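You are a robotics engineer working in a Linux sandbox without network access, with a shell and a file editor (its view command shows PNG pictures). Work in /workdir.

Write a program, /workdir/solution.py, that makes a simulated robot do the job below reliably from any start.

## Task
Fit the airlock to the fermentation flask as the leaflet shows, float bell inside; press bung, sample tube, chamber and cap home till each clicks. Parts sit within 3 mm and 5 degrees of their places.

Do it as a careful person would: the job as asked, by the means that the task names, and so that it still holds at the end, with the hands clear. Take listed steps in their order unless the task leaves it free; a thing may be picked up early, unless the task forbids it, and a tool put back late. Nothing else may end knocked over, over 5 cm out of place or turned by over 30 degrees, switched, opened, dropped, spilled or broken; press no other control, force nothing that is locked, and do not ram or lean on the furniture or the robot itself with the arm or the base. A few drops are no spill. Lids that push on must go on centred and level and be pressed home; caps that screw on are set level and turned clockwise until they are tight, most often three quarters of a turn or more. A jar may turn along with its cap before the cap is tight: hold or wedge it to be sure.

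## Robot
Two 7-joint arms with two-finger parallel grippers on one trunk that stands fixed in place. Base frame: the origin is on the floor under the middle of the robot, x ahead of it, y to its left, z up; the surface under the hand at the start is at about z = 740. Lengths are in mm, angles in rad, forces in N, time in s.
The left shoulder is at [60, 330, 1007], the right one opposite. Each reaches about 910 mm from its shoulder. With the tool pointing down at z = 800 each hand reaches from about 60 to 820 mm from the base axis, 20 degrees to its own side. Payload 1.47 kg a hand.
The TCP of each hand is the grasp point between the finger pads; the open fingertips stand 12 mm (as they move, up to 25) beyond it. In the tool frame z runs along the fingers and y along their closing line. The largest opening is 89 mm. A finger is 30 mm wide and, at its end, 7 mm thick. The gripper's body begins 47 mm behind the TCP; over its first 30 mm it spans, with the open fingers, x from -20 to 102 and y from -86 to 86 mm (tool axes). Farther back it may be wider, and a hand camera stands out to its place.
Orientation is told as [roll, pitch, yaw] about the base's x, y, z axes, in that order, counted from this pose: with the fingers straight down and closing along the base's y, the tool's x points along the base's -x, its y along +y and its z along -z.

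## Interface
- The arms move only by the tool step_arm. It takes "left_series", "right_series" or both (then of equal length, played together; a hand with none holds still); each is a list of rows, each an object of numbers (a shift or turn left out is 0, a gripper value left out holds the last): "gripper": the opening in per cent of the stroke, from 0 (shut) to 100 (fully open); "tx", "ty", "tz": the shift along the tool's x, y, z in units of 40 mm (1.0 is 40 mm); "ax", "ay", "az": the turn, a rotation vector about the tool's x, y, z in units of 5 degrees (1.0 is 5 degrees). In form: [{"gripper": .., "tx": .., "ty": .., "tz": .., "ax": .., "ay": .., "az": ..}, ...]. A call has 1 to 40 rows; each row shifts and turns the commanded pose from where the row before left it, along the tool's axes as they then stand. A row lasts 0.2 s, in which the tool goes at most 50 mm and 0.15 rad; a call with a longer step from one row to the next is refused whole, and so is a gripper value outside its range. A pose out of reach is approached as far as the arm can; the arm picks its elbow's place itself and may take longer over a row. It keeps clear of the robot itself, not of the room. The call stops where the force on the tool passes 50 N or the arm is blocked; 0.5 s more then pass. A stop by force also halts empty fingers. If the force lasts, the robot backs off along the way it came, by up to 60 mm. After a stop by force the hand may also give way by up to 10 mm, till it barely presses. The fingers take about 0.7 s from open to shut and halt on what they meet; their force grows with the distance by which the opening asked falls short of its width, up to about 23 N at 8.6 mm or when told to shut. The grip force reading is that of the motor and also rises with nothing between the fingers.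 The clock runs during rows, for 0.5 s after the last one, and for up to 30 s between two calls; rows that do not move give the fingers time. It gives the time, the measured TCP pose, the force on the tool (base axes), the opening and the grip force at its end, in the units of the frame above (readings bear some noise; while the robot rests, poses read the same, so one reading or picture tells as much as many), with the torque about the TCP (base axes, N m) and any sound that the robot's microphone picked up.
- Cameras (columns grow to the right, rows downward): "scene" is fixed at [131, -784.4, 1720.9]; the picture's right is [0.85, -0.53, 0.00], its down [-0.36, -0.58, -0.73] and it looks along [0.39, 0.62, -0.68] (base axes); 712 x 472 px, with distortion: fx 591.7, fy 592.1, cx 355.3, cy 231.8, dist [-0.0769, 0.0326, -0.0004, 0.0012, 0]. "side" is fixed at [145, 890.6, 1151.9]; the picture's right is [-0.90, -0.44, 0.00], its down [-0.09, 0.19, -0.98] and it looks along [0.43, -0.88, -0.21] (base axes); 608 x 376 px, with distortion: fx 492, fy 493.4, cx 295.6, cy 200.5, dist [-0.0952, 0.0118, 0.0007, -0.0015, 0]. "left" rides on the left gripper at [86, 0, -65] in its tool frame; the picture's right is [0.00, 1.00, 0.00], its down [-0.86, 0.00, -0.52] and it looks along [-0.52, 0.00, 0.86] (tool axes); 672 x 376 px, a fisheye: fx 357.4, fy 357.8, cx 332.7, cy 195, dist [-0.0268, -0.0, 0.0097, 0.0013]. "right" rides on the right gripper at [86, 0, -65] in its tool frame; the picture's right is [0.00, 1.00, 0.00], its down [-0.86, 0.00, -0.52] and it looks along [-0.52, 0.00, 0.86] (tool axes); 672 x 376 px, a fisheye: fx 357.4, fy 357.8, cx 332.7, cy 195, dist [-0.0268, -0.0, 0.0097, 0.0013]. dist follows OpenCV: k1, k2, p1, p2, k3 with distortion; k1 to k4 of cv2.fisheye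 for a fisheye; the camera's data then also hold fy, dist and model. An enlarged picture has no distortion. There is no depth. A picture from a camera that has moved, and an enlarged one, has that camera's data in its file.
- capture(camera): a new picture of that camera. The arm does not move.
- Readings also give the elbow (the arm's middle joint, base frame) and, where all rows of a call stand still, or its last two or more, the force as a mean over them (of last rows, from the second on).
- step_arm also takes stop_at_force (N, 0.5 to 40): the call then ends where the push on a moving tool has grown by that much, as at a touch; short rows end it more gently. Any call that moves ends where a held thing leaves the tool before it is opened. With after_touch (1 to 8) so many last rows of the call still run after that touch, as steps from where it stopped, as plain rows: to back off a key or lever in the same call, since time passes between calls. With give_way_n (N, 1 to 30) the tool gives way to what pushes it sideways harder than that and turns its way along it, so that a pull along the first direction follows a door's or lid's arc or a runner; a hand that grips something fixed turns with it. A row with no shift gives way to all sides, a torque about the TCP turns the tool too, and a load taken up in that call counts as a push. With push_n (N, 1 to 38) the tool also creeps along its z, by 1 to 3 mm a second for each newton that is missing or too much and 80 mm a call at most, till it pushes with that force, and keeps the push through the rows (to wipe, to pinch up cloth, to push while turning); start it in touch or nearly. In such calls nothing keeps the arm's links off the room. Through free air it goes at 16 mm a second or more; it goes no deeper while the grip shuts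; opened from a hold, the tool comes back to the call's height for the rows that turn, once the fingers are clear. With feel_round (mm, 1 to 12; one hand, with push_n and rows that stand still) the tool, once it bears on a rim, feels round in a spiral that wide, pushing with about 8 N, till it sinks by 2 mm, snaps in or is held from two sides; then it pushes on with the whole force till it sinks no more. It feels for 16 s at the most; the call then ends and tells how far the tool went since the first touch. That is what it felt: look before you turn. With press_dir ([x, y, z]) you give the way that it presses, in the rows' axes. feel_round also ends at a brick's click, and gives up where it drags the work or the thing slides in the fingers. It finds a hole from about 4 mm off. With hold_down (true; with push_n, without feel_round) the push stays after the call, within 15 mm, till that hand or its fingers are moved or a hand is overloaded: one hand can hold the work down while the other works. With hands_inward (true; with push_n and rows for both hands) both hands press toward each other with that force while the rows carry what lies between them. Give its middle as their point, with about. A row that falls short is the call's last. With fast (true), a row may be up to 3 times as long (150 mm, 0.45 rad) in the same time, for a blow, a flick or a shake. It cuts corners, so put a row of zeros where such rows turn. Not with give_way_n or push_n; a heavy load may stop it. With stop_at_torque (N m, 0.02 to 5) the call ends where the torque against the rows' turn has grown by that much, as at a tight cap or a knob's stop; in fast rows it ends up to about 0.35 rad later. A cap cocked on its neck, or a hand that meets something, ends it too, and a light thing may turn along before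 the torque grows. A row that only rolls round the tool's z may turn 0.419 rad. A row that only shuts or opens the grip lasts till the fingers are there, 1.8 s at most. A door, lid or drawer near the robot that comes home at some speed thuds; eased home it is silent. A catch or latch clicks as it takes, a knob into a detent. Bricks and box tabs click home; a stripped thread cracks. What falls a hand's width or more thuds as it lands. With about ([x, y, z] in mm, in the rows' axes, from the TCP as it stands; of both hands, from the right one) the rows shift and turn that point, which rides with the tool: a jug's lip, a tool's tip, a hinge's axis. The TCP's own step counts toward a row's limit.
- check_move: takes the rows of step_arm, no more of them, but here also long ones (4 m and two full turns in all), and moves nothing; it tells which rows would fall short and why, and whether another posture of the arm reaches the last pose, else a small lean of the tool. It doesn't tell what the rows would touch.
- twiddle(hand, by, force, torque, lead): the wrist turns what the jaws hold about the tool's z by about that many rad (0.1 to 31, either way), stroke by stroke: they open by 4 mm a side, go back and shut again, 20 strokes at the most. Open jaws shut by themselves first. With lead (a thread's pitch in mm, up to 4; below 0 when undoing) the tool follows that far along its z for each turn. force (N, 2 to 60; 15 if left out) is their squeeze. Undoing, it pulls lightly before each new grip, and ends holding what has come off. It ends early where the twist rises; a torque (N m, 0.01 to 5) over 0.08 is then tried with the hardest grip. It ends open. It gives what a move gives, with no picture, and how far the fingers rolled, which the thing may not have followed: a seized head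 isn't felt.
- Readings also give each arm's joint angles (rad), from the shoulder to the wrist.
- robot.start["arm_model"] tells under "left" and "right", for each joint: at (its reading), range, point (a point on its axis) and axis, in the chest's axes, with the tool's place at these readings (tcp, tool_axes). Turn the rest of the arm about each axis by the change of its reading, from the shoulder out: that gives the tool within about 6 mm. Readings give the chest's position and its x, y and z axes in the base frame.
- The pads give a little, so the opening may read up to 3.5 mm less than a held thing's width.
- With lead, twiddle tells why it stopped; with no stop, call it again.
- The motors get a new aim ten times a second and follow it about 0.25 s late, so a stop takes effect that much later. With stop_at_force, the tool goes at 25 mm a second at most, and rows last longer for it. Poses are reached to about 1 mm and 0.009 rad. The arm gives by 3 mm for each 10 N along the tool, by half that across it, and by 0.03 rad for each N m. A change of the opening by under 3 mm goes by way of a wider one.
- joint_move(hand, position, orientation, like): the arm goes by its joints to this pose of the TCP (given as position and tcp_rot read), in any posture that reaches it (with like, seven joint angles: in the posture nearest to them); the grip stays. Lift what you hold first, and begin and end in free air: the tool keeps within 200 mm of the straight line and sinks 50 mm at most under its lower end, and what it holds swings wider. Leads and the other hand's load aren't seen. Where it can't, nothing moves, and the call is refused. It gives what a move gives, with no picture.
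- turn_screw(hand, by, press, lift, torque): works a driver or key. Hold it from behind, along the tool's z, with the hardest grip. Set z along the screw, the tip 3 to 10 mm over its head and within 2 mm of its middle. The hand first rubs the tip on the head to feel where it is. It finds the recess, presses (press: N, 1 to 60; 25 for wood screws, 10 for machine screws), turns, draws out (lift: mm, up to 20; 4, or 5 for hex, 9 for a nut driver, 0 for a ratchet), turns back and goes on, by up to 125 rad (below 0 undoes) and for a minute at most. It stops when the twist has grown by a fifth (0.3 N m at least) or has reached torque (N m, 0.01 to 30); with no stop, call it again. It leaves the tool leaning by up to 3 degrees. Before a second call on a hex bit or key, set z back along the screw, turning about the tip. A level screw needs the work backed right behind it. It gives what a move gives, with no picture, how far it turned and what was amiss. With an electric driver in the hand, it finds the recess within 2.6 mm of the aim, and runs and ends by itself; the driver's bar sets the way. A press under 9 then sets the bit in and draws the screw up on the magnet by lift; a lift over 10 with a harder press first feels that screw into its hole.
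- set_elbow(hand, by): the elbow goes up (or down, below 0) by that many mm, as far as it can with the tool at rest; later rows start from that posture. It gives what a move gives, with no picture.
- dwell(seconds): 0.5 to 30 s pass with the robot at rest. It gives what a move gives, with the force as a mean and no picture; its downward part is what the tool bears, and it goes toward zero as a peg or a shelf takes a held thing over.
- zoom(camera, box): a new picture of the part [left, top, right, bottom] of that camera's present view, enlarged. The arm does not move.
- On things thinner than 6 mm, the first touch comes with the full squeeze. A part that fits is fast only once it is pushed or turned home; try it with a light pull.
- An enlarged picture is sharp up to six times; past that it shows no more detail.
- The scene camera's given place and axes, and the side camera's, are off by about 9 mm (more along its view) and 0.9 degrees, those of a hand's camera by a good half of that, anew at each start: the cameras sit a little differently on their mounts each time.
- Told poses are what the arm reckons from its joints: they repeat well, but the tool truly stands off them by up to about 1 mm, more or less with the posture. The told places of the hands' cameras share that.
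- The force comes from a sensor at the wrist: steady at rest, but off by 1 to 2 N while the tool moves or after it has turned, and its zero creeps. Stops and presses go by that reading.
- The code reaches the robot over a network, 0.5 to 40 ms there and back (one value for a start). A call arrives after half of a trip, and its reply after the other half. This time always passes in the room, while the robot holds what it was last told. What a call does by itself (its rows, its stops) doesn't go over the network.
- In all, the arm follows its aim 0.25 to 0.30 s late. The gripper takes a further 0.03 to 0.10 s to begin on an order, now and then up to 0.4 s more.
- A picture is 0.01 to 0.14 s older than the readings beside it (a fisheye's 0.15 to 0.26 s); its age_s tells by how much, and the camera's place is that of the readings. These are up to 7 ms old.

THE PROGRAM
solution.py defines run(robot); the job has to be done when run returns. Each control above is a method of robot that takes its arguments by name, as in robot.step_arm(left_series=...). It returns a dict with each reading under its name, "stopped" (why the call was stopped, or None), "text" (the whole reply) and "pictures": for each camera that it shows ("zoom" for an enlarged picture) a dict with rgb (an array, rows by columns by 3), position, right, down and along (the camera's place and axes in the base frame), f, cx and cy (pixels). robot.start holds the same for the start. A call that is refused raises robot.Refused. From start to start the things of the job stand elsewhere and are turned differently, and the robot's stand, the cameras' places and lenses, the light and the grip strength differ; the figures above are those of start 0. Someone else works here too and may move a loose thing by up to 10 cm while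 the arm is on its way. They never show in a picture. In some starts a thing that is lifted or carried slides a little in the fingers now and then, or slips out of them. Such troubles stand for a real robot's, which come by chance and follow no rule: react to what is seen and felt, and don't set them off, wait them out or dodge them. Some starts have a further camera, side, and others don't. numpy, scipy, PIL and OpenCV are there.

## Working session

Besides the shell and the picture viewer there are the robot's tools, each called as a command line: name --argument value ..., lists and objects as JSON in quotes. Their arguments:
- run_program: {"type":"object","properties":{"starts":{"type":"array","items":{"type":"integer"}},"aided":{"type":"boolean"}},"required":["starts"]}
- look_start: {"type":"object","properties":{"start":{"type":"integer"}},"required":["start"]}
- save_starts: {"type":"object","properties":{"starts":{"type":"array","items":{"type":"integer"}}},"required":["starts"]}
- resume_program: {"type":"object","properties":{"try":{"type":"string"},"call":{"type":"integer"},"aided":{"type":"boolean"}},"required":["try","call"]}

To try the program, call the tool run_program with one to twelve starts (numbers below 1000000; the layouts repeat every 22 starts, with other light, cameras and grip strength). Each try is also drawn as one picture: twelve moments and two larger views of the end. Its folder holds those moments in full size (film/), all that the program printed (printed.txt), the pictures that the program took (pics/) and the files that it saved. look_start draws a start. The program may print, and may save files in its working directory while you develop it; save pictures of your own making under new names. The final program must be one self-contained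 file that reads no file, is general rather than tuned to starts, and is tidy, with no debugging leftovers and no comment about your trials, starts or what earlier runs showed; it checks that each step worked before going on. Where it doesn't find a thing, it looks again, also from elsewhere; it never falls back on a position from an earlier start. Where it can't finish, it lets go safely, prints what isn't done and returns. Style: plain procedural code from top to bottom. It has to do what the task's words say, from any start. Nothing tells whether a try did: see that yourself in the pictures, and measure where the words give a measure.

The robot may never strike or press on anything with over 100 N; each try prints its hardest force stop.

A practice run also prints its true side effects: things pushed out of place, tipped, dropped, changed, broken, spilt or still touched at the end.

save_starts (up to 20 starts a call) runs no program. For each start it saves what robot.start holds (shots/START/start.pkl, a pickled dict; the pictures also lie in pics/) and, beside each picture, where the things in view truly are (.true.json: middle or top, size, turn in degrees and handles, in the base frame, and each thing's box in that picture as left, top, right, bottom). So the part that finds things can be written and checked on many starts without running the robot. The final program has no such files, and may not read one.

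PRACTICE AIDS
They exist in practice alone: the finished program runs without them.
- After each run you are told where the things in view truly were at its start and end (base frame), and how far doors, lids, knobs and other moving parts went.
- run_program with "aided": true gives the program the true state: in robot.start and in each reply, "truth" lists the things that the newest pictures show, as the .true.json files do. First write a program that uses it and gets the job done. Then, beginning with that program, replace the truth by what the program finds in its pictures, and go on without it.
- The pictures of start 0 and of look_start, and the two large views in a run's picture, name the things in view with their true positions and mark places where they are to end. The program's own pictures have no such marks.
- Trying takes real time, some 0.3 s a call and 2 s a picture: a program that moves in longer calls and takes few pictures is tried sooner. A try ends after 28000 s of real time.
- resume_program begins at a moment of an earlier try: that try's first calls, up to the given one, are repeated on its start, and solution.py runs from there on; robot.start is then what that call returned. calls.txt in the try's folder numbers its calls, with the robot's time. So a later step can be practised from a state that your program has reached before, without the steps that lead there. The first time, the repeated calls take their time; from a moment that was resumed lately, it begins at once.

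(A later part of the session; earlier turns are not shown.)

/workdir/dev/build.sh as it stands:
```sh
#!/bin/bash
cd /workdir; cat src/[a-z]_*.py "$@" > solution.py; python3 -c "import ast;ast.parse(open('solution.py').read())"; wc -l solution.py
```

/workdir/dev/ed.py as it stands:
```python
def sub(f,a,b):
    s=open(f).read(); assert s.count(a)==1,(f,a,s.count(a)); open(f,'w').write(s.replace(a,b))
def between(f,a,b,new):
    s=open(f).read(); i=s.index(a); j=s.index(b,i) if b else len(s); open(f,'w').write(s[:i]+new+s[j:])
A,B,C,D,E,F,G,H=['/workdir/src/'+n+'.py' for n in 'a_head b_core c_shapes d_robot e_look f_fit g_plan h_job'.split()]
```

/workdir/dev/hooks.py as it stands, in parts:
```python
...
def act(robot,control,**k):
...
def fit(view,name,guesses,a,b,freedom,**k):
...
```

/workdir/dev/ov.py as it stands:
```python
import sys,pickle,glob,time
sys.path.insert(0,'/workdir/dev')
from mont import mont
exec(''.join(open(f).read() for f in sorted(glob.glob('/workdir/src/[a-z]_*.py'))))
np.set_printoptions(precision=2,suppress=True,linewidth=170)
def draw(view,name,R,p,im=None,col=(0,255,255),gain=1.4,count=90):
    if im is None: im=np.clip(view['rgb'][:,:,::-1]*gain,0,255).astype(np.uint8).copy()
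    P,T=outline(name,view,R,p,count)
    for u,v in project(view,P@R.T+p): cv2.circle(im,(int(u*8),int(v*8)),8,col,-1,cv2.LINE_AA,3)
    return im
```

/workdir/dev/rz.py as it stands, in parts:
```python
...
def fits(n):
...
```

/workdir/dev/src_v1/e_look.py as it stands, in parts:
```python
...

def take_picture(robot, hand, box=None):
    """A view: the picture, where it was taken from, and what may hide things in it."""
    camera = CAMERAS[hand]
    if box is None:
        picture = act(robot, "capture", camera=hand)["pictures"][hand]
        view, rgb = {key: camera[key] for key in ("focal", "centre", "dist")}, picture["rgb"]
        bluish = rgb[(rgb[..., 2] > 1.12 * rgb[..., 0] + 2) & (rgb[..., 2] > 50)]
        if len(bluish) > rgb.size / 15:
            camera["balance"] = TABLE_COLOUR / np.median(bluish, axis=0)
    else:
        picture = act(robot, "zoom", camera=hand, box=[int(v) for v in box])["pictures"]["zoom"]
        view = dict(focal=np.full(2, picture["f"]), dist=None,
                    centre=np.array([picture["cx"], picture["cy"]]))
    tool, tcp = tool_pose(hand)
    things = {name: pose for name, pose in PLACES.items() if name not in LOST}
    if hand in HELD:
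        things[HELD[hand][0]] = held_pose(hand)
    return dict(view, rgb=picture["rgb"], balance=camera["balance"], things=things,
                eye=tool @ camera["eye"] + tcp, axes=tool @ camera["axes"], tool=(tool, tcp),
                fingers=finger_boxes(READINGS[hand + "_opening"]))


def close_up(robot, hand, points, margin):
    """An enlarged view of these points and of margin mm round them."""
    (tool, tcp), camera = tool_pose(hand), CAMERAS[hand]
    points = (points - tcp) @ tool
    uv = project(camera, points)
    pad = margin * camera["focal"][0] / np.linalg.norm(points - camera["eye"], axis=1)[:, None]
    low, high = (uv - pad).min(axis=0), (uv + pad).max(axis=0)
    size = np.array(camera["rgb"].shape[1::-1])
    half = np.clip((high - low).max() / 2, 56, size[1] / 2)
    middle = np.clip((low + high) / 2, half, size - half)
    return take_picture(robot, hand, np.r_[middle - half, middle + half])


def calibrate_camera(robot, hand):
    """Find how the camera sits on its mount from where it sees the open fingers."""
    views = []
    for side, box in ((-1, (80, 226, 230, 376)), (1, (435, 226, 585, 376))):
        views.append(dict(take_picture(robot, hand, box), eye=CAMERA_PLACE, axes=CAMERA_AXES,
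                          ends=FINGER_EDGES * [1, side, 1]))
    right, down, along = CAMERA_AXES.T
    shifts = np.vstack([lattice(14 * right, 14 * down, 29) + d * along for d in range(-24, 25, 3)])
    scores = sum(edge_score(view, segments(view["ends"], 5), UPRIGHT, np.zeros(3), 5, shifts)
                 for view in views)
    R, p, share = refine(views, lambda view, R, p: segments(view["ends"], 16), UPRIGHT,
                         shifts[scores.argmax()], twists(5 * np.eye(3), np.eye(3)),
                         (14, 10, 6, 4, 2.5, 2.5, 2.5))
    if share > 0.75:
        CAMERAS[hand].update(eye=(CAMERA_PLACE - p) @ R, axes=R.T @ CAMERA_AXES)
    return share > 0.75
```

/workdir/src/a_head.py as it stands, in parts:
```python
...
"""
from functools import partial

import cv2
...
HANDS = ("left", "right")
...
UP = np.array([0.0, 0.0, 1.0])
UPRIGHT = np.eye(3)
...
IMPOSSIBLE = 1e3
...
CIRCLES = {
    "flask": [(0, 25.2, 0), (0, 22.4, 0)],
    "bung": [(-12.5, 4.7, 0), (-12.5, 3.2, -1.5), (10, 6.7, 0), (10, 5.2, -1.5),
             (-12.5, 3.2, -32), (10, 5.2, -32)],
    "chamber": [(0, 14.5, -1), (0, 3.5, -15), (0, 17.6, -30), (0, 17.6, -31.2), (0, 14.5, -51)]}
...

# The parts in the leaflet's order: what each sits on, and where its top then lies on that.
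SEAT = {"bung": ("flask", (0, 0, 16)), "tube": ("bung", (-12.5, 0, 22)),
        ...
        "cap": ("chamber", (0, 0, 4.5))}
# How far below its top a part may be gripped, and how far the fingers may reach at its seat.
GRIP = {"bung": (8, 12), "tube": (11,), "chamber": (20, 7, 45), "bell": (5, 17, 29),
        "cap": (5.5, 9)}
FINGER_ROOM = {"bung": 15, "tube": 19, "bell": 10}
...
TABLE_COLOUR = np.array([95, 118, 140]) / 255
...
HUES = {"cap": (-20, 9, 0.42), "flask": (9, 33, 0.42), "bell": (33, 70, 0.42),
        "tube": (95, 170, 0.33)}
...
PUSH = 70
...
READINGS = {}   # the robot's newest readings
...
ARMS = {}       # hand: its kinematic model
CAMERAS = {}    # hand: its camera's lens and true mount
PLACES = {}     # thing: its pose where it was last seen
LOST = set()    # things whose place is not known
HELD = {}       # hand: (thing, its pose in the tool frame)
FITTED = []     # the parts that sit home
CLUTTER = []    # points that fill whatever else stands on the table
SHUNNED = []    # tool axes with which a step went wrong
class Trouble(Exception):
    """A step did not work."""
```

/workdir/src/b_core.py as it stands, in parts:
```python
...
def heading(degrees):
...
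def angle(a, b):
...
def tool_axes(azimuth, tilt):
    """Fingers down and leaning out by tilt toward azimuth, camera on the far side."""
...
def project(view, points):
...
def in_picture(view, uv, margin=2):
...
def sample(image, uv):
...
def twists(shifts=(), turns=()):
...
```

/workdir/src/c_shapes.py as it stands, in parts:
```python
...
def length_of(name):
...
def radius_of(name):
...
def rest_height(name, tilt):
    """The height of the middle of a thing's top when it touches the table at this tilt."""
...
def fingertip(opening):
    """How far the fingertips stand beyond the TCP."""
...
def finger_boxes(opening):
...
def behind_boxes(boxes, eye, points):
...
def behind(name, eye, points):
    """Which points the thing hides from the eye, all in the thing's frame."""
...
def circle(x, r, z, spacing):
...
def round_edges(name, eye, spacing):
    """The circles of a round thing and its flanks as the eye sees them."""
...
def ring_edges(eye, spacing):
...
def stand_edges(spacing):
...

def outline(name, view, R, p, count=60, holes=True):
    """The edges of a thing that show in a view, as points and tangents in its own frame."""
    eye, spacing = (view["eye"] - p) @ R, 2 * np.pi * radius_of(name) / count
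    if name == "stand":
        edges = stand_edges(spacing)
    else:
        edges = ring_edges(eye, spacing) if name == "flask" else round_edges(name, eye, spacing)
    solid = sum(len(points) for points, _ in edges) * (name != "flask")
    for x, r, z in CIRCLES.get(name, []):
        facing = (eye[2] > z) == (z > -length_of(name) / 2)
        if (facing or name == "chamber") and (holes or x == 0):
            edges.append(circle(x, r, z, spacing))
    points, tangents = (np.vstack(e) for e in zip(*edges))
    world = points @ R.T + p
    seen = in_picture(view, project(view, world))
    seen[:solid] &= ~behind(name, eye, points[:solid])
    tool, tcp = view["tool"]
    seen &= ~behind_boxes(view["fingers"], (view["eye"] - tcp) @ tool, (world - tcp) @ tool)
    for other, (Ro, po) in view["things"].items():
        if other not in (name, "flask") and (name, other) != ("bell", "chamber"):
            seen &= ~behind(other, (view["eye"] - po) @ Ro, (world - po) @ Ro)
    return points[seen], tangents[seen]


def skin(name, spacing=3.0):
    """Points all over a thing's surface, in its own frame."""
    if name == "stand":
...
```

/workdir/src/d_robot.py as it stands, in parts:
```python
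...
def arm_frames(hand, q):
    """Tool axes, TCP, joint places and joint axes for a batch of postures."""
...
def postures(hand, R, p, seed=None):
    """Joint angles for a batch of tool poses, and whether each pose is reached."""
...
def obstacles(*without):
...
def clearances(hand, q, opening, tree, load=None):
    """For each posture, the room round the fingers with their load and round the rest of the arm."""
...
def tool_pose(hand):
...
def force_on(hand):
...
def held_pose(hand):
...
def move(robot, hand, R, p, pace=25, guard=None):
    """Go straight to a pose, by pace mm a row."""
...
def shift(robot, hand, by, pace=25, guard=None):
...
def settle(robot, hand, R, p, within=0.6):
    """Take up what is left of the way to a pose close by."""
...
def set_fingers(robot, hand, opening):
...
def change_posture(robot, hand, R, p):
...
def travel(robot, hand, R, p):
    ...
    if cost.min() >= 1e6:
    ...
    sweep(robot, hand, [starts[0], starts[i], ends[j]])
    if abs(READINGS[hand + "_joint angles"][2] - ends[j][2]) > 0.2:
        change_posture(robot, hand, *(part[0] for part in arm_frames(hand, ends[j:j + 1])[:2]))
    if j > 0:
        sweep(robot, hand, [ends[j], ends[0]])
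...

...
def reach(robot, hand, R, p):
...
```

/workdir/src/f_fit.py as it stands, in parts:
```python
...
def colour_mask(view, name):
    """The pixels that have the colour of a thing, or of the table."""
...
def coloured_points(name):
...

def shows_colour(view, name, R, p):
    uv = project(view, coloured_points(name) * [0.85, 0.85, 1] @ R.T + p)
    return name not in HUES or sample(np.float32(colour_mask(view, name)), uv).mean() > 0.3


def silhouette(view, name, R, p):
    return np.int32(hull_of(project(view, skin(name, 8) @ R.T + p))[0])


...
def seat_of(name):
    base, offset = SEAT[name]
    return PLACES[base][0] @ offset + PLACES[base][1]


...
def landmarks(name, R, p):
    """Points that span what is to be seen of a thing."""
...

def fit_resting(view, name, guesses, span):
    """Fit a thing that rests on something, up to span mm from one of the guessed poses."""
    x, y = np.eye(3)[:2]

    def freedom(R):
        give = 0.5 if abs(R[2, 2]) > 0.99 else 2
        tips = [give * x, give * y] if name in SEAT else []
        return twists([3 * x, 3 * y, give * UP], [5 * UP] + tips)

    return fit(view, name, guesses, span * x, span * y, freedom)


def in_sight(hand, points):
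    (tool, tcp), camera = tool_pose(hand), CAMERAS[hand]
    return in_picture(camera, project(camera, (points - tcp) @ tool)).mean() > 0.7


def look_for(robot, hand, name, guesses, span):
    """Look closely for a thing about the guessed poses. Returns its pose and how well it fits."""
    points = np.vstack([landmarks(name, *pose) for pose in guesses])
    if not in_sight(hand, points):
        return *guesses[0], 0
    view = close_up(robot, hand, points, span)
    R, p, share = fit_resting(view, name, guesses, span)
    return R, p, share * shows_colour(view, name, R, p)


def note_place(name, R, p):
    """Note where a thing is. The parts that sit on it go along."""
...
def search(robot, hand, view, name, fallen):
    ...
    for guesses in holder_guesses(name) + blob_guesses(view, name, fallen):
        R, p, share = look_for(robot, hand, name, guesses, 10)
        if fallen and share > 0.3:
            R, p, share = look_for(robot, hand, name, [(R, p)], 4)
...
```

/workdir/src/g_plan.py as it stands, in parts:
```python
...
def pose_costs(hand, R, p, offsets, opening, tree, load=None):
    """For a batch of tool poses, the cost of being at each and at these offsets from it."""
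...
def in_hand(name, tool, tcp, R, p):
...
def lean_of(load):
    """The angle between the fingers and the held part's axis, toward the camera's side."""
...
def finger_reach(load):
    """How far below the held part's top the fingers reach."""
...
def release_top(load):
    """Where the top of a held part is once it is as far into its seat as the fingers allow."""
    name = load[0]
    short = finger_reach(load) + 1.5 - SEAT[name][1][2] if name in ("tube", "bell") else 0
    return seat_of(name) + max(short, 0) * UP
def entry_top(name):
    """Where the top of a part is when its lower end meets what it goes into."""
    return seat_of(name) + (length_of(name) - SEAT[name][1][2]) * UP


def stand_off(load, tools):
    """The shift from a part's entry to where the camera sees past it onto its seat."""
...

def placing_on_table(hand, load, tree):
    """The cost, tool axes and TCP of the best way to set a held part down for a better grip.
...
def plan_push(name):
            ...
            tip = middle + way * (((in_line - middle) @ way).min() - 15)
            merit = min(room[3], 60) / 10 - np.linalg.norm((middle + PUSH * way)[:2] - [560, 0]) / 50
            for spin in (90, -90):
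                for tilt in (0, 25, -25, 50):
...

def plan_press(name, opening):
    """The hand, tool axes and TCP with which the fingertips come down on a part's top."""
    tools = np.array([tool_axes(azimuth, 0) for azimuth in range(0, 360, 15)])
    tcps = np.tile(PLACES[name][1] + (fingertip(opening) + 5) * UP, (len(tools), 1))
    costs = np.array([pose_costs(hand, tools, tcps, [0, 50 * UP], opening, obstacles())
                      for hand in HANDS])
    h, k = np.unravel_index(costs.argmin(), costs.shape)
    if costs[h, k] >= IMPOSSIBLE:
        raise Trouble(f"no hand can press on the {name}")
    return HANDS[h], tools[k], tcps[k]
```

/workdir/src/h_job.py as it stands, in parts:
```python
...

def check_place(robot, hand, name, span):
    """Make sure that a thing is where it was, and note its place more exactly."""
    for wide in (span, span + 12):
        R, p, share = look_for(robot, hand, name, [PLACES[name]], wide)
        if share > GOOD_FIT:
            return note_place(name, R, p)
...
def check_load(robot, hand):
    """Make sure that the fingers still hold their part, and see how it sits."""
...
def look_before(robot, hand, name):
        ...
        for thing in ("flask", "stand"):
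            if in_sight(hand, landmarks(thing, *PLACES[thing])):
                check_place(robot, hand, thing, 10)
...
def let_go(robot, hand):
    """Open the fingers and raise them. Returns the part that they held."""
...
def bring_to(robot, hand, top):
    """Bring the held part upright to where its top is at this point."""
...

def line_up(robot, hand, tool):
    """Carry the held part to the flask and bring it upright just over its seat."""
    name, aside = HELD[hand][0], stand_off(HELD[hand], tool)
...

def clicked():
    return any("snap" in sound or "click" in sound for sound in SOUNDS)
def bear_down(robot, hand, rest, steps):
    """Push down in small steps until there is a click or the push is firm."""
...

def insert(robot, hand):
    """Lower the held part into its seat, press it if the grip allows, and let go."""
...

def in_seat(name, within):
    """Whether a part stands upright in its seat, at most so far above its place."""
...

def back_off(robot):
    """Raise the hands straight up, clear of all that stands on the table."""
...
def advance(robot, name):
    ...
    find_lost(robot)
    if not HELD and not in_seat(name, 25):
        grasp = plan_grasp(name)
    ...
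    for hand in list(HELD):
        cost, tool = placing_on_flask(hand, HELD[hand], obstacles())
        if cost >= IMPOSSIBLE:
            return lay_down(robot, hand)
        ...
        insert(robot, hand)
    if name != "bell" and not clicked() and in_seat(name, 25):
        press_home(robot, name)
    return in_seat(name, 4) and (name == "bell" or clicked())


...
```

View /workdir/dev/m.png

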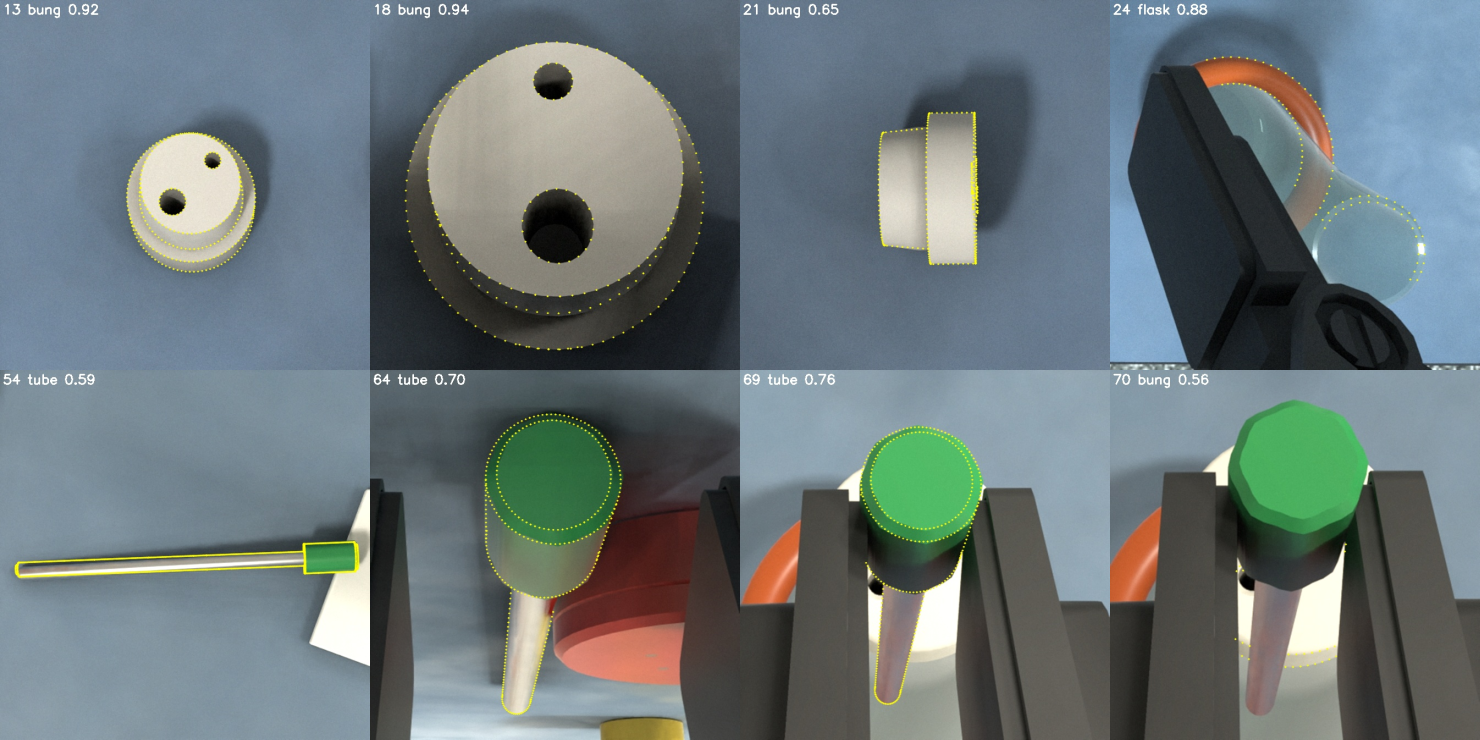

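```bash
cd /workdir && cat > /tmp/ed2.py <<'EOF'
exec(open('/workdir/dev/ed.py').read())
between(C,'def outline(','def skin(','''def shown(view, name, points):
    """Which points of a thing lie in the picture, hidden neither by fingers nor by other things."""
    tool, tcp = view["tool"]
    seen = in_picture(view, project(view, points))
    seen &= ~behind_boxes(view["fingers"], (view["eye"] - tcp) @ tool, (points - tcp) @ tool)
    for other, (R, p) in view["things"].items():
        if other not in (name, "flask") and (name, other) != ("bell", "chamber"):
            seen &= ~behind(other, (view["eye"] - p) @ R, (points - p) @ R)
    return seen


def outline(name, view, R, p, count=60, holes=True):
    """The edges of a thing that show in a view, as points and tangents in its own frame."""
    eye, spacing = (view["eye"] - p) @ R, 2 * np.pi * radius_of(name) / count
    if name == "stand":
        edges = stand_edges(spacing)
    else:
        edges = ring_edges(eye, spacing) if name == "flask" else round_edges(name, eye, spacing)
    solid = sum(len(points) for points, _ in edges) * (name != "flask")
    for x, r, z in CIRCLES.get(name, []):
        facing = (eye[2] > z) == (z > -length_of(name) / 2)
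        if (facing or name == "chamber") and (holes or x == 0):
            edges.append(circle(x, r, z, spacing))
    points, tangents = (np.vstack(e) for e in zip(*edges))
    seen = shown(view, name, points @ R.T + p)
    seen[:solid] &= ~behind(name, eye, points[:solid])
    return points[seen], tangents[seen]


''')
between(E,'def take_picture','def close_up','''def viewpoint(hand, tool, tcp, load, opening):
    """Where a hand's camera looks at this pose of the tool, and what may hide things from it."""
    camera = CAMERAS[hand]
    things = {name: pose for name, pose in PLACES.items() if name not in LOST}
    if load:
        things[load[0]] = tool @ load[1], tool @ load[2] + tcp
    return dict(camera, eye=tool @ camera["eye"] + tcp, axes=tool @ camera["axes"], things=things,
                tool=(tool, tcp), fingers=finger_boxes(opening))


def present_view(hand):
    return viewpoint(hand, *tool_pose(hand), HELD.get(hand), READINGS[hand + "_opening"])


def take_picture(robot, hand, box=None):
    """A hand camera's view with its picture, whole or of this box."""
    if box is not None:
        picture = act(robot, "zoom", camera=hand, box=[int(v) for v in box])["pictures"]["zoom"]
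        return dict(present_view(hand), rgb=picture["rgb"], focal=np.full(2, picture["f"]),
                    centre=np.array([picture["cx"], picture["cy"]]), dist=None)
    rgb = act(robot, "capture", camera=hand)["pictures"][hand]["rgb"]
    bluish = rgb[(rgb[..., 2] > 1.12 * rgb[..., 0] + 2) & (rgb[..., 2] > 50)]
    if len(bluish) > rgb.size / 15:
        CAMERAS[hand]["balance"] = TABLE_COLOUR / np.median(bluish, axis=0)
    return dict(present_view(hand), rgb=rgb)


''')
between(E,'def close_up','def calibrate_camera','''def close_up(robot, hand, points, margin):
    """An enlarged view of these points and of margin mm round them."""
    view = present_view(hand)
    size = np.array(view["rgb"].shape[1::-1])
    uv = np.clip(project(view, points), 0, size)
    pad = margin * view["focal"][0] / np.linalg.norm(points - view["eye"], axis=1)[:, None]
    low, high = (uv - pad).min(axis=0), (uv + pad).max(axis=0)
    half = np.clip((high - low).max() / 2, 56, size[1] / 2)
    middle = np.clip((low + high) / 2, half, size - half)
    return take_picture(robot, hand, np.r_[middle - half, middle + half])


''')
between(F,'def shows_colour','def silhouette','''def shows_colour(view, name, R, p):
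    points = coloured_points(name) * [0.85, 0.85, 1] @ R.T + p
    uv = project(view, points[shown(view, name, points)])
    return (name not in HUES or len(uv) < len(points) / 4
            or sample(np.float32(colour_mask(view, name)), uv).mean() > 0.3)


''')
sub(F,'''    base, offset = SEAT[name]
    return PLACES[base][0] @ offset + PLACES[base][1]
''','''    base, aside, above = SEAT[name]
    return PLACES[base][1] + aside * PLACES[base][0][:, 0] + above * UP
''')
between(A,"# The parts in the leaflet's order","# How far below its top",'''# The parts in the leaflet's order: what each sits on, how far off its axis and above its top.
SEAT = {"bung": ("flask", 0, 16), "tube": ("bung", -12.5, 22), "chamber": ("bung", 10, 86),
        "bell": ("chamber", 0, -12), "cap": ("chamber", 0, 4.5)}
''')
between(F,'def fit_resting','def note_place','''def fit_resting(view, name, guesses, span):
    """Fit a thing that rests on something, up to span mm from one of the guessed poses."""
    x, y = np.eye(3)[:2]

    def freedom(R):
        give = 0.5 if abs(R[2, 2]) > 0.99 else 2
        tips = [give * x, give * y] if name in SEAT else []
        return twists([3 * x, 3 * y, give * UP], [5 * UP] + tips)

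    R, p, share = fit(view, name, guesses, span * x, span * y, freedom)
    aloft = p[2] - rest_height(name, angle(R[:, 2], UP)) if name in SEAT else 0
    if abs(aloft) < 3:
        p = p - aloft * (p - view["eye"]) / (p - view["eye"])[2]
    return R, p, share


def in_sight(hand, name, R, p):
    return shown(present_view(hand), name, landmarks(name, R, p)).mean() > 0.6


def look_for(robot, hand, name, guesses, span):
    """Look closely for a thing about the guessed poses. Returns its pose and how well it fits."""
    view = close_up(robot, hand, np.vstack([landmarks(name, *pose) for pose in guesses]), span)
    R, p, share = fit_resting(view, name, guesses, span)
    return R, p, share * (len(outline(name, view, R, p)[0]) > 40 and shows_colour(view, name, R, p))


''')
sub(F,'''        R, p, share = look_for(robot, hand, name, guesses, 10)
''','''        if not in_sight(hand, name, *guesses[0]):
            continue
        R, p, share = look_for(robot, hand, name, guesses, 10)
''')
sub(H,'if in_sight(hand, landmarks(thing, *PLACES[thing])):','if in_sight(hand, thing, *PLACES[thing]):')
# ---- planning
sub(G,'SEAT[name][1][2] if name in','SEAT[name][2] if name in')
sub(G,'(length_of(name) - SEAT[name][1][2])','(length_of(name) - SEAT[name][2])')
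between(G,'def stand_off','def placing_on_table','''def stand_offs(hand, load):
    """The least shifts from a part's entry, in the tool frame, at which the camera sees its seat."""
    name, tool = load[0], tool_axes(0, lean_of(load))
    base = SEAT[name][0]
    seat = skin(base, 5)
    seat = seat[seat[:, 2] > -1] + PLACES[base][1]
    found = {}
    for distance in range(15, 120, 15):
        for azimuth in (180, 135, 225, 90, 270):
            offset = 35 * UP + distance * heading(azimuth)
            tcp = entry_top(name) + offset - tool @ load[2]
            view = viewpoint(hand, tool, tcp, load, 2 * radius_of(name))
            view["things"] = {name: view["things"][name]}
            if azimuth not in found and shown(view, base, seat).mean() > 0.95:
                found[azimuth] = offset @ tool
        if len(found) > 1:
            break
    return list(found.values())


def placing_on_flask(hand, load, tree):
    """The cost, tool axes and stand-off of the best way to bring a held part into its seat."""
    name, lean, top = load[0], lean_of(load), release_top(load)
    overreach = finger_reach(load) - FINGER_ROOM.get(name, np.inf)
    best = IMPOSSIBLE, None, None
    if -15 < lean < 75 and (overreach < 2 or name == "tube"):
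        tools = np.array([tool_axes(azimuth, lean) for azimuth in range(0, 360, 15)])
        for offset in stand_offs(hand, load)[:2]:
            way = [0, entry_top(name) - top + tools @ offset]
            costs = pose_costs(hand, tools, top - tools @ load[2], way, 2 * radius_of(name) + 10, tree)
            costs += (lean / 30) ** 2 + np.linalg.norm(offset) / 50
            if costs.min() < best[0]:
                best = costs.min(), tools[costs.argmin()], tools[costs.argmin()] @ offset
    return best


''')
sub(G,'''            merit = min(room[3], 60) / 10 - np.linalg.norm((middle + PUSH * way)[:2] - [560, 0]) / 50
''','''            merit = (min(room[3], 60) / 10 + 2 * abs(way @ R[:, 2])
                     - np.linalg.norm((middle + PUSH * way)[:2] - [560, 0]) / 50)
''')
between(G,'def plan_press',None,'''def plan_press(name, opening):
    """The hand, tool axes and TCP with which the fingertips stand just over a part's top."""
    tilts = np.repeat([0, 15, 30, 45], 24)
    tools = np.array([tool_axes(15 * k, tilt) for k, tilt in enumerate(tilts)])
    edges = np.array([(-15 * (tilt > 0), 0, fingertip(opening)) for tilt in tilts])
    tcps = PLACES[name][1] + 6 * UP - np.einsum("nij,nj->ni", tools, edges)
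    costs = np.array([pose_costs(hand, tools, tcps, [0, 50 * UP], opening, obstacles()) + tilts / 15
                      for hand in HANDS])
    h, k = np.unravel_index(costs.argmin(), costs.shape)
    if costs[h, k] >= IMPOSSIBLE:
        raise Trouble(f"no hand can press on the {name}")
    return HANDS[h], tools[k], tcps[k]
''')
# ---- motion
sub(D,'''    if abs(READINGS[hand + "_joint angles"][2] - ends[j][2]) > 0.2:
        change_posture(robot, hand, *(part[0] for part in arm_frames(hand, ends[j:j + 1])[:2]))
''','''    drifted = postures(hand, R[None], p[None], READINGS[hand + "_joint angles"])[0]
    if clearances(hand, drifted, 0, tree)[1][0] < min(room[1][1] - 5, 30):
        with suppress(robot.Refused):
            change_posture(robot, hand, *tool_pose(hand))
''')
sub(A,'from functools import partial\n','from contextlib import suppress\nfrom functools import partial\n')
# ---- job
sub(H,'''def check_place(robot, hand, name, span):
    """Make sure that a thing is where it was, and note its place more exactly."""
    for wide in (span, span + 12):
        R, p, share = look_for(robot, hand, name, [PLACES[name]], wide)
''','''def check_place(robot, hand, name, span, guesses=None):
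    """Make sure that a thing is where it was, and note its place more exactly."""
    for wide in (span, span + 12):
        R, p, share = look_for(robot, hand, name, guesses or [PLACES[name]], wide)
''')
between(H,'def line_up','def clicked','''def line_up(robot, hand, tool, stand_off):
    """Carry the held part to the flask and bring it upright just over its seat."""
    name = HELD[hand][0]
    reach(robot, hand, tool, entry_top(name) + stand_off - tool @ HELD[hand][2])
    for span, offset in ((10, stand_off), (3, stand_off * UP)):
        check_load(robot, hand)
        check_place(robot, hand, SEAT[name][0], span)
        bring_to(robot, hand, entry_top(name) + offset)
    settle(robot, hand, *bring_to(robot, hand, entry_top(name) + 4 * UP))


''')
between(H,'def insert','def in_seat','''def check_seat(robot, hand, name):
    """See how far a part has sunk into its seat."""
    seat = seat_of(name)
    heights = np.arange(0, max(PLACES[name][1][2] - seat[2], 0) + 2, 2)
    check_place(robot, hand, name, 3, [(UPRIGHT, seat + height * UP) for height in heights])


def insert(robot, hand):
    """Lower the held part into its seat, press it if the grip allows, and let go."""
    name, goal, rest = HELD[hand][0], release_top(HELD[hand]), force_on(hand)
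    shift(robot, hand, (goal - held_pose(hand)[1]) * UP, 4, guard=6)
    height = held_pose(hand)[1][2]
    if height > entry_top(name)[2] - 4:
        SHUNNED.append(tool_pose(hand)[0])
        raise Trouble(f"the {name} met something on its way in")
    if name == "bell":
        settle(robot, hand, *bring_to(robot, hand, goal))
    elif height < seat_of(name)[2] + 4:
        bear_down(robot, hand, rest, 10)
    check_seat(robot, hand, let_go(robot, hand))


def press_home(robot, name):
    """Press a part that stands in its seat home with the fingertips."""
    opening = 23 if name == "chamber" else 0
    hand, tool, tcp = plan_press(name, opening)
    set_fingers(robot, hand, 60)
    reach(robot, hand, tool, tcp + 50 * UP)
    before = PLACES[name][1]
    check_place(robot, hand, name, 6)
    set_fingers(robot, hand, opening)
    rest = force_on(hand)
    if not move(robot, hand, tool, tcp + PLACES[name][1] - before, 5, guard=6):
        shift(robot, hand, (seat_of(name)[2] - PLACES[name][1][2] - 6) * UP, 3, guard=6)
    bear_down(robot, hand, rest, 12)
    shift(robot, hand, 60 * UP, 12)
    set_fingers(robot, hand, 60)
    check_seat(robot, hand, name)


''')
between(H,'def in_seat','def back_off','''def in_seat(name):
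    """Whether a part stands upright in its seat, home or not."""
    R, p = PLACES[name]
    return (angle(R[:, 2], UP) < 8 and np.hypot(*(p - seat_of(name))[:2]) < 6
            and seat_of(name)[2] - 5 < p[2] < entry_top(name)[2])


''')
sub(H,'not HELD and not in_seat(name, 25):','not HELD and not in_seat(name):')
sub(H,'''        cost, tool = placing_on_flask(hand, HELD[hand], obstacles())
''','''        cost, tool, stand_off = placing_on_flask(hand, HELD[hand], obstacles())
''')
sub(H,'line_up(robot, hand, tool)\n        insert','line_up(robot, hand, tool, stand_off)\n        insert')
sub(H,'''    if name != "bell" and not clicked() and in_seat(name, 25):
        press_home(robot, name)
    return in_seat(name, 4) and (name == "bell" or clicked())
''','''    if name != "bell" and not clicked() and in_seat(name):
        press_home(robot, name)
    return in_seat(name) and (name == "bell" or clicked())
''')
EOF
python3 /tmp/ed2.py && sed -i 's/^SALT=0/SALT=1/' dev/drop.py && dev/build.sh dev/hooks.py dev/drop.py && cat > /tmp/t2.py <<'EOF'
exec(open('/workdir/dev/ov.py').read())
st=sorted(glob.glob('runs/015_start8/state*.pkl'))
for f,name in zip(st[1:],SEAT):
    t,arms,cams,places,lost,held,fitted,clutter=pickle.load(open(f,'rb'))
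    ARMS.update(arms);CAMERAS.update(cams);PLACES.clear();PLACES.update(places);FITTED[:]=fitted;CLUTTER[:]=clutter
    for lean in (-10,0,20,40,60,70):
        tool=tool_axes(0,lean); w=2*radius_of(name)
        load=in_hand(name,tool,-tool[:,2]*(fingertip(w)-7)-GRIP[name][0]*UP,UPRIGHT,np.zeros(3))
        t0=time.time(); o=stand_offs('left',load)
        print(name,lean,[np.round(tool@x).astype(int).tolist()[:2] for x in o],round(time.time()-t0,2),end='; ')
    print()
EOF
python3 /tmp/t2.py
```

```text
1622 solution.py
bung -10 [[-15, 0], [-11, 11], [-11, -11]] 0.0; bung 0 [[-30, 0], [-21, 21], [-21, -21]] 0.0; bung 20 [[-45, 0], [-32, 32], [-32, -32]] 0.01; bung 40 [[-60, 0], [-42, 42], [-42, -42]] 0.01; bung 60 [[-90, 0], [-64, 64], [-64, -64]] 0.01; bung 70 [[-105, 0], [-74, 74], [-74, -74]] 0.02; 
tube -10 [[-15, 0], [-11, 11], [-11, -11], [0, 15], [0, -15]] 0.0; tube 0 [[-15, 0], [-11, 11], [-11, -11], [0, -15]] 0.0; tube 20 [[-15, 0], [-11, 11], [-11, -11], [0, -15]] 0.0; tube 40 [[-60, 0], [-42, -42]] 0.01; tube 60 [[-64, -64]] 0.01; tube 70 [[-74, -74]] 0.01; 
chamber -10 [[-15, 0], [-11, 11], [-11, -11], [0, 15], [0, -15]] 0.0; chamber 0 [[-15, 0], [-11, 11], [-11, -11], [0, 15], [0, -15]] 0.0; chamber 20 [[-15, 0], [-21, 21], [-21, -21]] 0.0; chamber 40 [[-45, 0], [-42, 42], [-42, -42]] 0.01; chamber 60 [[-105, 0], [-74, 74]] 0.02; chamber 70 [] 0.02; 
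bell -10 [[-15, 0], [-11, 11], [-11, -11], [0, 15], [0, -15]] 0.0; bell 0 [[-15, 0], [-11, 11], [-11, -11], [0, 15], [0, -15]] 0.0; bell 20 [[-30, 0], [-21, 21], [-21, -21]] 0.0; bell 40 [[-30, 0], [-42, 42], [-42, -42], [0, -60]] 0.01; bell 60 [[-60, 0], [-53, 53], [-53, -53]] 0.01; bell 70 [[-75, 0], [-53, -53]] 0.01; 
```

```bash
cd /workdir && sed -i 's/for distance in range(15, 120, 15):/for distance in range(15, 160, 15):/' src/g_plan.py && dev/build.sh dev/hooks.py dev/drop.py
```

```text
1622 solution.py
```

run_program --starts '[0,1,2,4,6,7]' --aided true

```text
start 0: the program ran to its end; ended at 585 s after 339 calls; force stops 0; side effects: none; picture: runs/021_start0/film.png
truly, at the start (base frame, mm): fermentation flask middle [541.0, -215.0, 822.0], turned 152.0 degrees; float bell middle [642.0, 46.0, 757.0], turned 11.0 degrees; silicone bung middle [671.0, 136.0, 756.0], turned 34.0 degrees; sample tube middle [709.0, -167.0, 825.0], turned -100.0 degrees; airlock chamber middle [696.0, -236.0, 909.0], turned -100.0 degrees; airlock cap middle [689.0, -84.0, 746.0], turned -94.0 degrees; clamp nut middle [590.0, 615.0, 748.0], turned 0.0 degrees; gas sachet middle [625.0, 380.0, 792.0], turned -90.0 degrees; culture dish middle [615.0, 510.0, 747.0], turned -75.0 degrees; sachet stand middle [625.0, 380.0, 755.0], turned -90.0 degrees; tube stand middle [703.0, -201.0, 807.0], turned -100.0 degrees; anaerobic jar middle [710.0, 650.0, 809.0], turned -90.0 degrees
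truly, at the end (base frame, mm): fermentation flask middle [541.0, -215.0, 822.0], turned 152.0 degrees; float bell middle [616.0, -185.0, 757.0], turned 85.0 degrees; silicone bung middle [541.0, -215.0, 905.0], turned 3.0 degrees; sample tube middle [528.0, -215.0, 871.0], turned 132.0 degrees; airlock chamber middle [551.0, -214.0, 955.0], turned 21.0 degrees; airlock cap middle [689.0, -84.0, 746.0], turned -94.0 degrees
bung: forced drop
tube: forced drop
chamber: forced drop
bell: stopped in row 17 (right hand): the held thing left the tool; the commanded pose is now the measured one
bell: stopped in row 12 (left hand): the held thing left the tool; the commanded pose is now the measured one
bell: no hand can get at the bell
bell: no hand can get at the bell
bell: no hand can get at the bell
bell: no hand can get at the bell
bell: no hand can get at the bell
bell: no hand can get at the bell
bell: no hand can get at the bell
bell: no hand can get at the bell
bell: no hand can get at the bell
Not done: bell, cap - the bell would not go in
RESULT ['bung', 'tube', 'chamber']

start 1: the program ran to its end; ended at 1199 s after 549 calls; force stops 0; side effects: none; picture: runs/021_start1/film.png
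truly, at the start (base frame, mm): fermentation flask middle [712.0, 152.0, 822.0], turned 119.0 degrees; float bell middle [777.0, 324.0, 757.0], turned 44.0 degrees; silicone bung middle [528.0, 127.0, 756.0], turned 102.0 degrees; sample tube middle [603.0, -24.0, 825.0], turned -83.0 degrees; airlock chamber middle [611.0, -93.0, 909.0], turned -83.0 degrees; airlock cap middle [814.0, -198.0, 746.0], turned -171.0 degrees
truly, at the end (base frame, mm): fermentation flask middle [712.0, 152.0, 822.0], turned 119.0 degrees; float bell middle [432.0, 120.0, 757.0], turned -23.0 degrees; silicone bung middle [712.0, 152.0, 905.0], turned 29.0 degrees; sample tube middle [701.0, 146.0, 871.0], turned -26.0 degrees; airlock chamber middle [721.0, 157.0, 955.0], turned 89.0 degrees; airlock cap middle [814.0, -198.0, 746.0], turned -171.0 degrees
bung: forced drop
tube: forced drop
chamber: forced drop
bell: forced drop
Not done: bell, cap - the bell would not go in
RESULT ['bung', 'tube', 'chamber']

start 2: the program ran to its end; ended at 366 s after 187 calls; force stops 0; side effects: none; picture: runs/021_start2/film.png
truly, at the start (base frame, mm): fermentation flask middle [417.0, -159.0, 822.0], turned 13.0 degrees; float bell middle [637.0, 217.0, 757.0], turned 180.0 degrees; silicone bung middle [700.0, -38.0, 756.0], turned 82.0 degrees; sample tube middle [582.0, -200.0, 825.0], turned -52.0 degrees; airlock chamber middle [625.0, -255.0, 909.0], turned -52.0 degrees; airlock cap middle [730.0, -128.0, 746.0], turned 139.0 degrees; tube stand middle [603.0, -227.0, 807.0], turned -52.0 degrees
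truly, at the end (base frame, mm): fermentation flask middle [417.0, -159.0, 822.0], turned 13.0 degrees; float bell middle [637.0, 217.0, 757.0], turned 180.0 degrees; silicone bung middle [417.0, -159.0, 905.0], turned 35.0 degrees; sample tube middle [640.0, -155.0, 745.0], turned -96.0 degrees; airlock chamber middle [625.0, -255.0, 909.0], turned -52.0 degrees; airlock cap middle [730.0, -128.0, 746.0], turned 139.0 degrees; clamp nut middle [540.0, 615.0, 748.0], turned 0.0 degrees
bung: forced drop
bung: stopped in row 7 (right hand): the held thing left the tool; the commanded pose is now the measured one
tube: forced drop
tube: no hand can get at the tube
tube: no hand can get at the tube
tube: no hand can get at the tube
tube: no hand can get at the tube
tube: no hand can get at the tube
tube: no hand can get at the tube
tube: no hand can get at the tube
tube: no hand can get at the tube
tube: no hand can get at the tube
tube: no hand can get at the tube
tube: no hand can get at the tube
Not done: tube, chamber, bell, cap - the tube would not go in
RESULT ['bung']

start 4: the program ran to its end; ended at 825 s after 404 calls; force stops 0; side effects: none; picture: runs/021_start4/film.png
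truly, at the start (base frame, mm): fermentation flask middle [674.0, 365.0, 822.0], turned -115.0 degrees; float bell middle [476.0, 219.0, 757.0], turned 88.0 degrees; silicone bung middle [623.0, 145.0, 756.0], turned -155.0 degrees; sample tube middle [619.0, -48.0, 825.0], turned -84.0 degrees; airlock chamber middle [627.0, -117.0, 909.0], turned -84.0 degrees; airlock cap middle [737.0, -35.0, 746.0], turned 1.0 degrees; tube stand middle [623.0, -82.0, 807.0], turned -84.0 degrees
truly, at the end (base frame, mm): fermentation flask middle [674.0, 366.0, 822.0], turned -115.0 degrees; float bell middle [396.0, 172.0, 757.0], turned 87.0 degrees; silicone bung middle [674.0, 366.0, 905.0], turned -125.0 degrees; sample tube middle [681.0, 376.0, 871.0], turned 74.0 degrees; airlock chamber middle [668.0, 357.0, 955.0], turned 83.0 degrees; airlock cap middle [737.0, -35.0, 746.0], turned 1.0 degrees; gas sachet middle [575.0, 580.0, 792.0], turned -90.0 degrees
bung: forced drop
tube: forced drop
chamber: forced drop
chamber: the chamber is not where it was
chamber: the arm does not reach its aim
bell: the bell is not where it was
bell: the arm does not reach its aim
bell: the arm does not reach its aim
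bell: the arm does not reach its aim
bell: the arm does not reach its aim
bell: the arm does not reach its aim
bell: the arm does not reach its aim
bell: the arm does not reach its aim
bell: the arm does not reach its aim
bell: the arm does not reach its aim
bell: the arm does not reach its aim
bell: the arm does not reach its aim
Not done: bell, cap - the bell would not go in
RESULT ['bung', 'tube', 'chamber']

start 6: the program ran to its end; ended at 1224 s after 639 calls; force stops 0; side effects: none; picture: runs/021_start6/film.png
truly, at the start (base frame, mm): fermentation flask middle [701.0, 40.0, 822.0], turned -63.0 degrees; float bell middle [533.0, 25.0, 757.0], turned -91.0 degrees; silicone bung middle [416.0, 216.0, 756.0], turned -133.0 degrees; sample tube middle [632.0, -211.0, 825.0], turned -110.0 degrees; airlock chamber middle [608.0, -277.0, 909.0], turned -110.0 degrees; airlock cap middle [464.0, -105.0, 746.0], turned -164.0 degrees; gas sachet middle [525.0, 430.0, 792.0], turned -90.0 degrees; tube stand middle [620.0, -244.0, 807.0], turned -110.0 degrees; sachet stand middle [525.0, 430.0, 755.0], turned -90.0 degrees
truly, at the end (base frame, mm): fermentation flask middle [701.0, 40.0, 822.0], turned -64.0 degrees; float bell middle [462.0, 91.0, 750.0], turned 33.0 degrees; silicone bung middle [701.0, 40.0, 905.0], turned -62.0 degrees; sample tube middle [696.0, 51.0, 871.0], turned -95.0 degrees; airlock chamber middle [706.0, 31.0, 955.0], turned -151.0 degrees; airlock cap middle [464.0, -105.0, 746.0], turned -164.0 degrees; gas sachet middle [525.0, 430.0, 792.0], turned -90.0 degrees; clamp nut middle [490.0, 665.0, 748.0], turned 0.0 degrees; culture dish middle [515.0, 560.0, 747.0], turned -75.0 degrees
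bung: forced drop
bung: stopped in row 27 (right hand): the held thing left the tool; the commanded pose is now the measured one
bung: the bung is not in the fingers
bung: stopped in row 32 (right hand): the held thing left the tool; the commanded pose is now the measured one
tube: forced drop
tube: the tube is not in the fingers
tube: the hand met something on its way to the tube
tube: the tube is not in the fingers
chamber: forced drop
chamber: stopped in row 6 (left hand): the held thing left the tool; the commanded pose is now the measured one
bell: forced drop
bell: stopped in row 15 (right hand): the held thing left the tool; the commanded pose is now the measured one
bell: the arm does not reach its aim
bell: the arm does not reach its aim
bell: the arm does not reach its aim
bell: the arm does not reach its aim
bell: the arm does not reach its aim
Not done: bell, cap - the bell would not go in
RESULT ['bung', 'tube', 'chamber']

start 7: the program ran to its end; ended at 1008 s after 437 calls; force stops 0; side effects: none; picture: runs/021_start7/film.png
truly, at the start (base frame, mm): fermentation flask middle [722.0, -76.0, 822.0], turned 93.0 degrees; float bell middle [696.0, 33.0, 757.0], turned -133.0 degrees; silicone bung middle [722.0, 220.0, 756.0], turned -171.0 degrees; sample tube middle [666.0, -187.0, 825.0], turned -86.0 degrees; airlock chamber middle [671.0, -257.0, 909.0], turned -86.0 degrees; airlock cap middle [480.0, 46.0, 746.0], turned 179.0 degrees; gas sachet middle [575.0, 380.0, 792.0], turned -90.0 degrees
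truly, at the end (base frame, mm): fermentation flask middle [722.0, -77.0, 822.0], turned 93.0 degrees; float bell middle [344.0, 218.0, 750.0], turned -114.0 degrees; silicone bung middle [722.0, -77.0, 905.0], turned 79.0 degrees; sample tube middle [720.0, -89.0, 871.0], turned 13.0 degrees; airlock chamber middle [724.0, -67.0, 955.0], turned 105.0 degrees; airlock cap middle [480.0, 46.0, 746.0], turned 179.0 degrees; clamp nut middle [540.0, 615.0, 748.0], turned 0.0 degrees
bung: forced drop
bung: the bung met something on its way in
bung: the bung met something on its way in
tube: forced drop
chamber: stopped in row 12 (right hand): the held thing left the tool; the commanded pose is now the measured one
chamber: the chamber is not where it was
chamber: the bung is not where it was
chamber: the bung is not where it was
bell: forced drop
bell: the arm does not reach its aim
bell: the arm does not reach its aim
bell: the arm does not reach its aim
bell: the arm does not reach its aim
bell: the arm does not reach its aim
bell: the arm does not reach its aim
bell: the arm does not reach its aim
bell: the arm does not reach its aim
bell: the arm does not reach its aim
bell: the arm does not reach its aim
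bell: the arm does not reach its aim
Not done: bell, cap - the bell would not go in
RESULT ['bung', 'tube', 'chamber']
```

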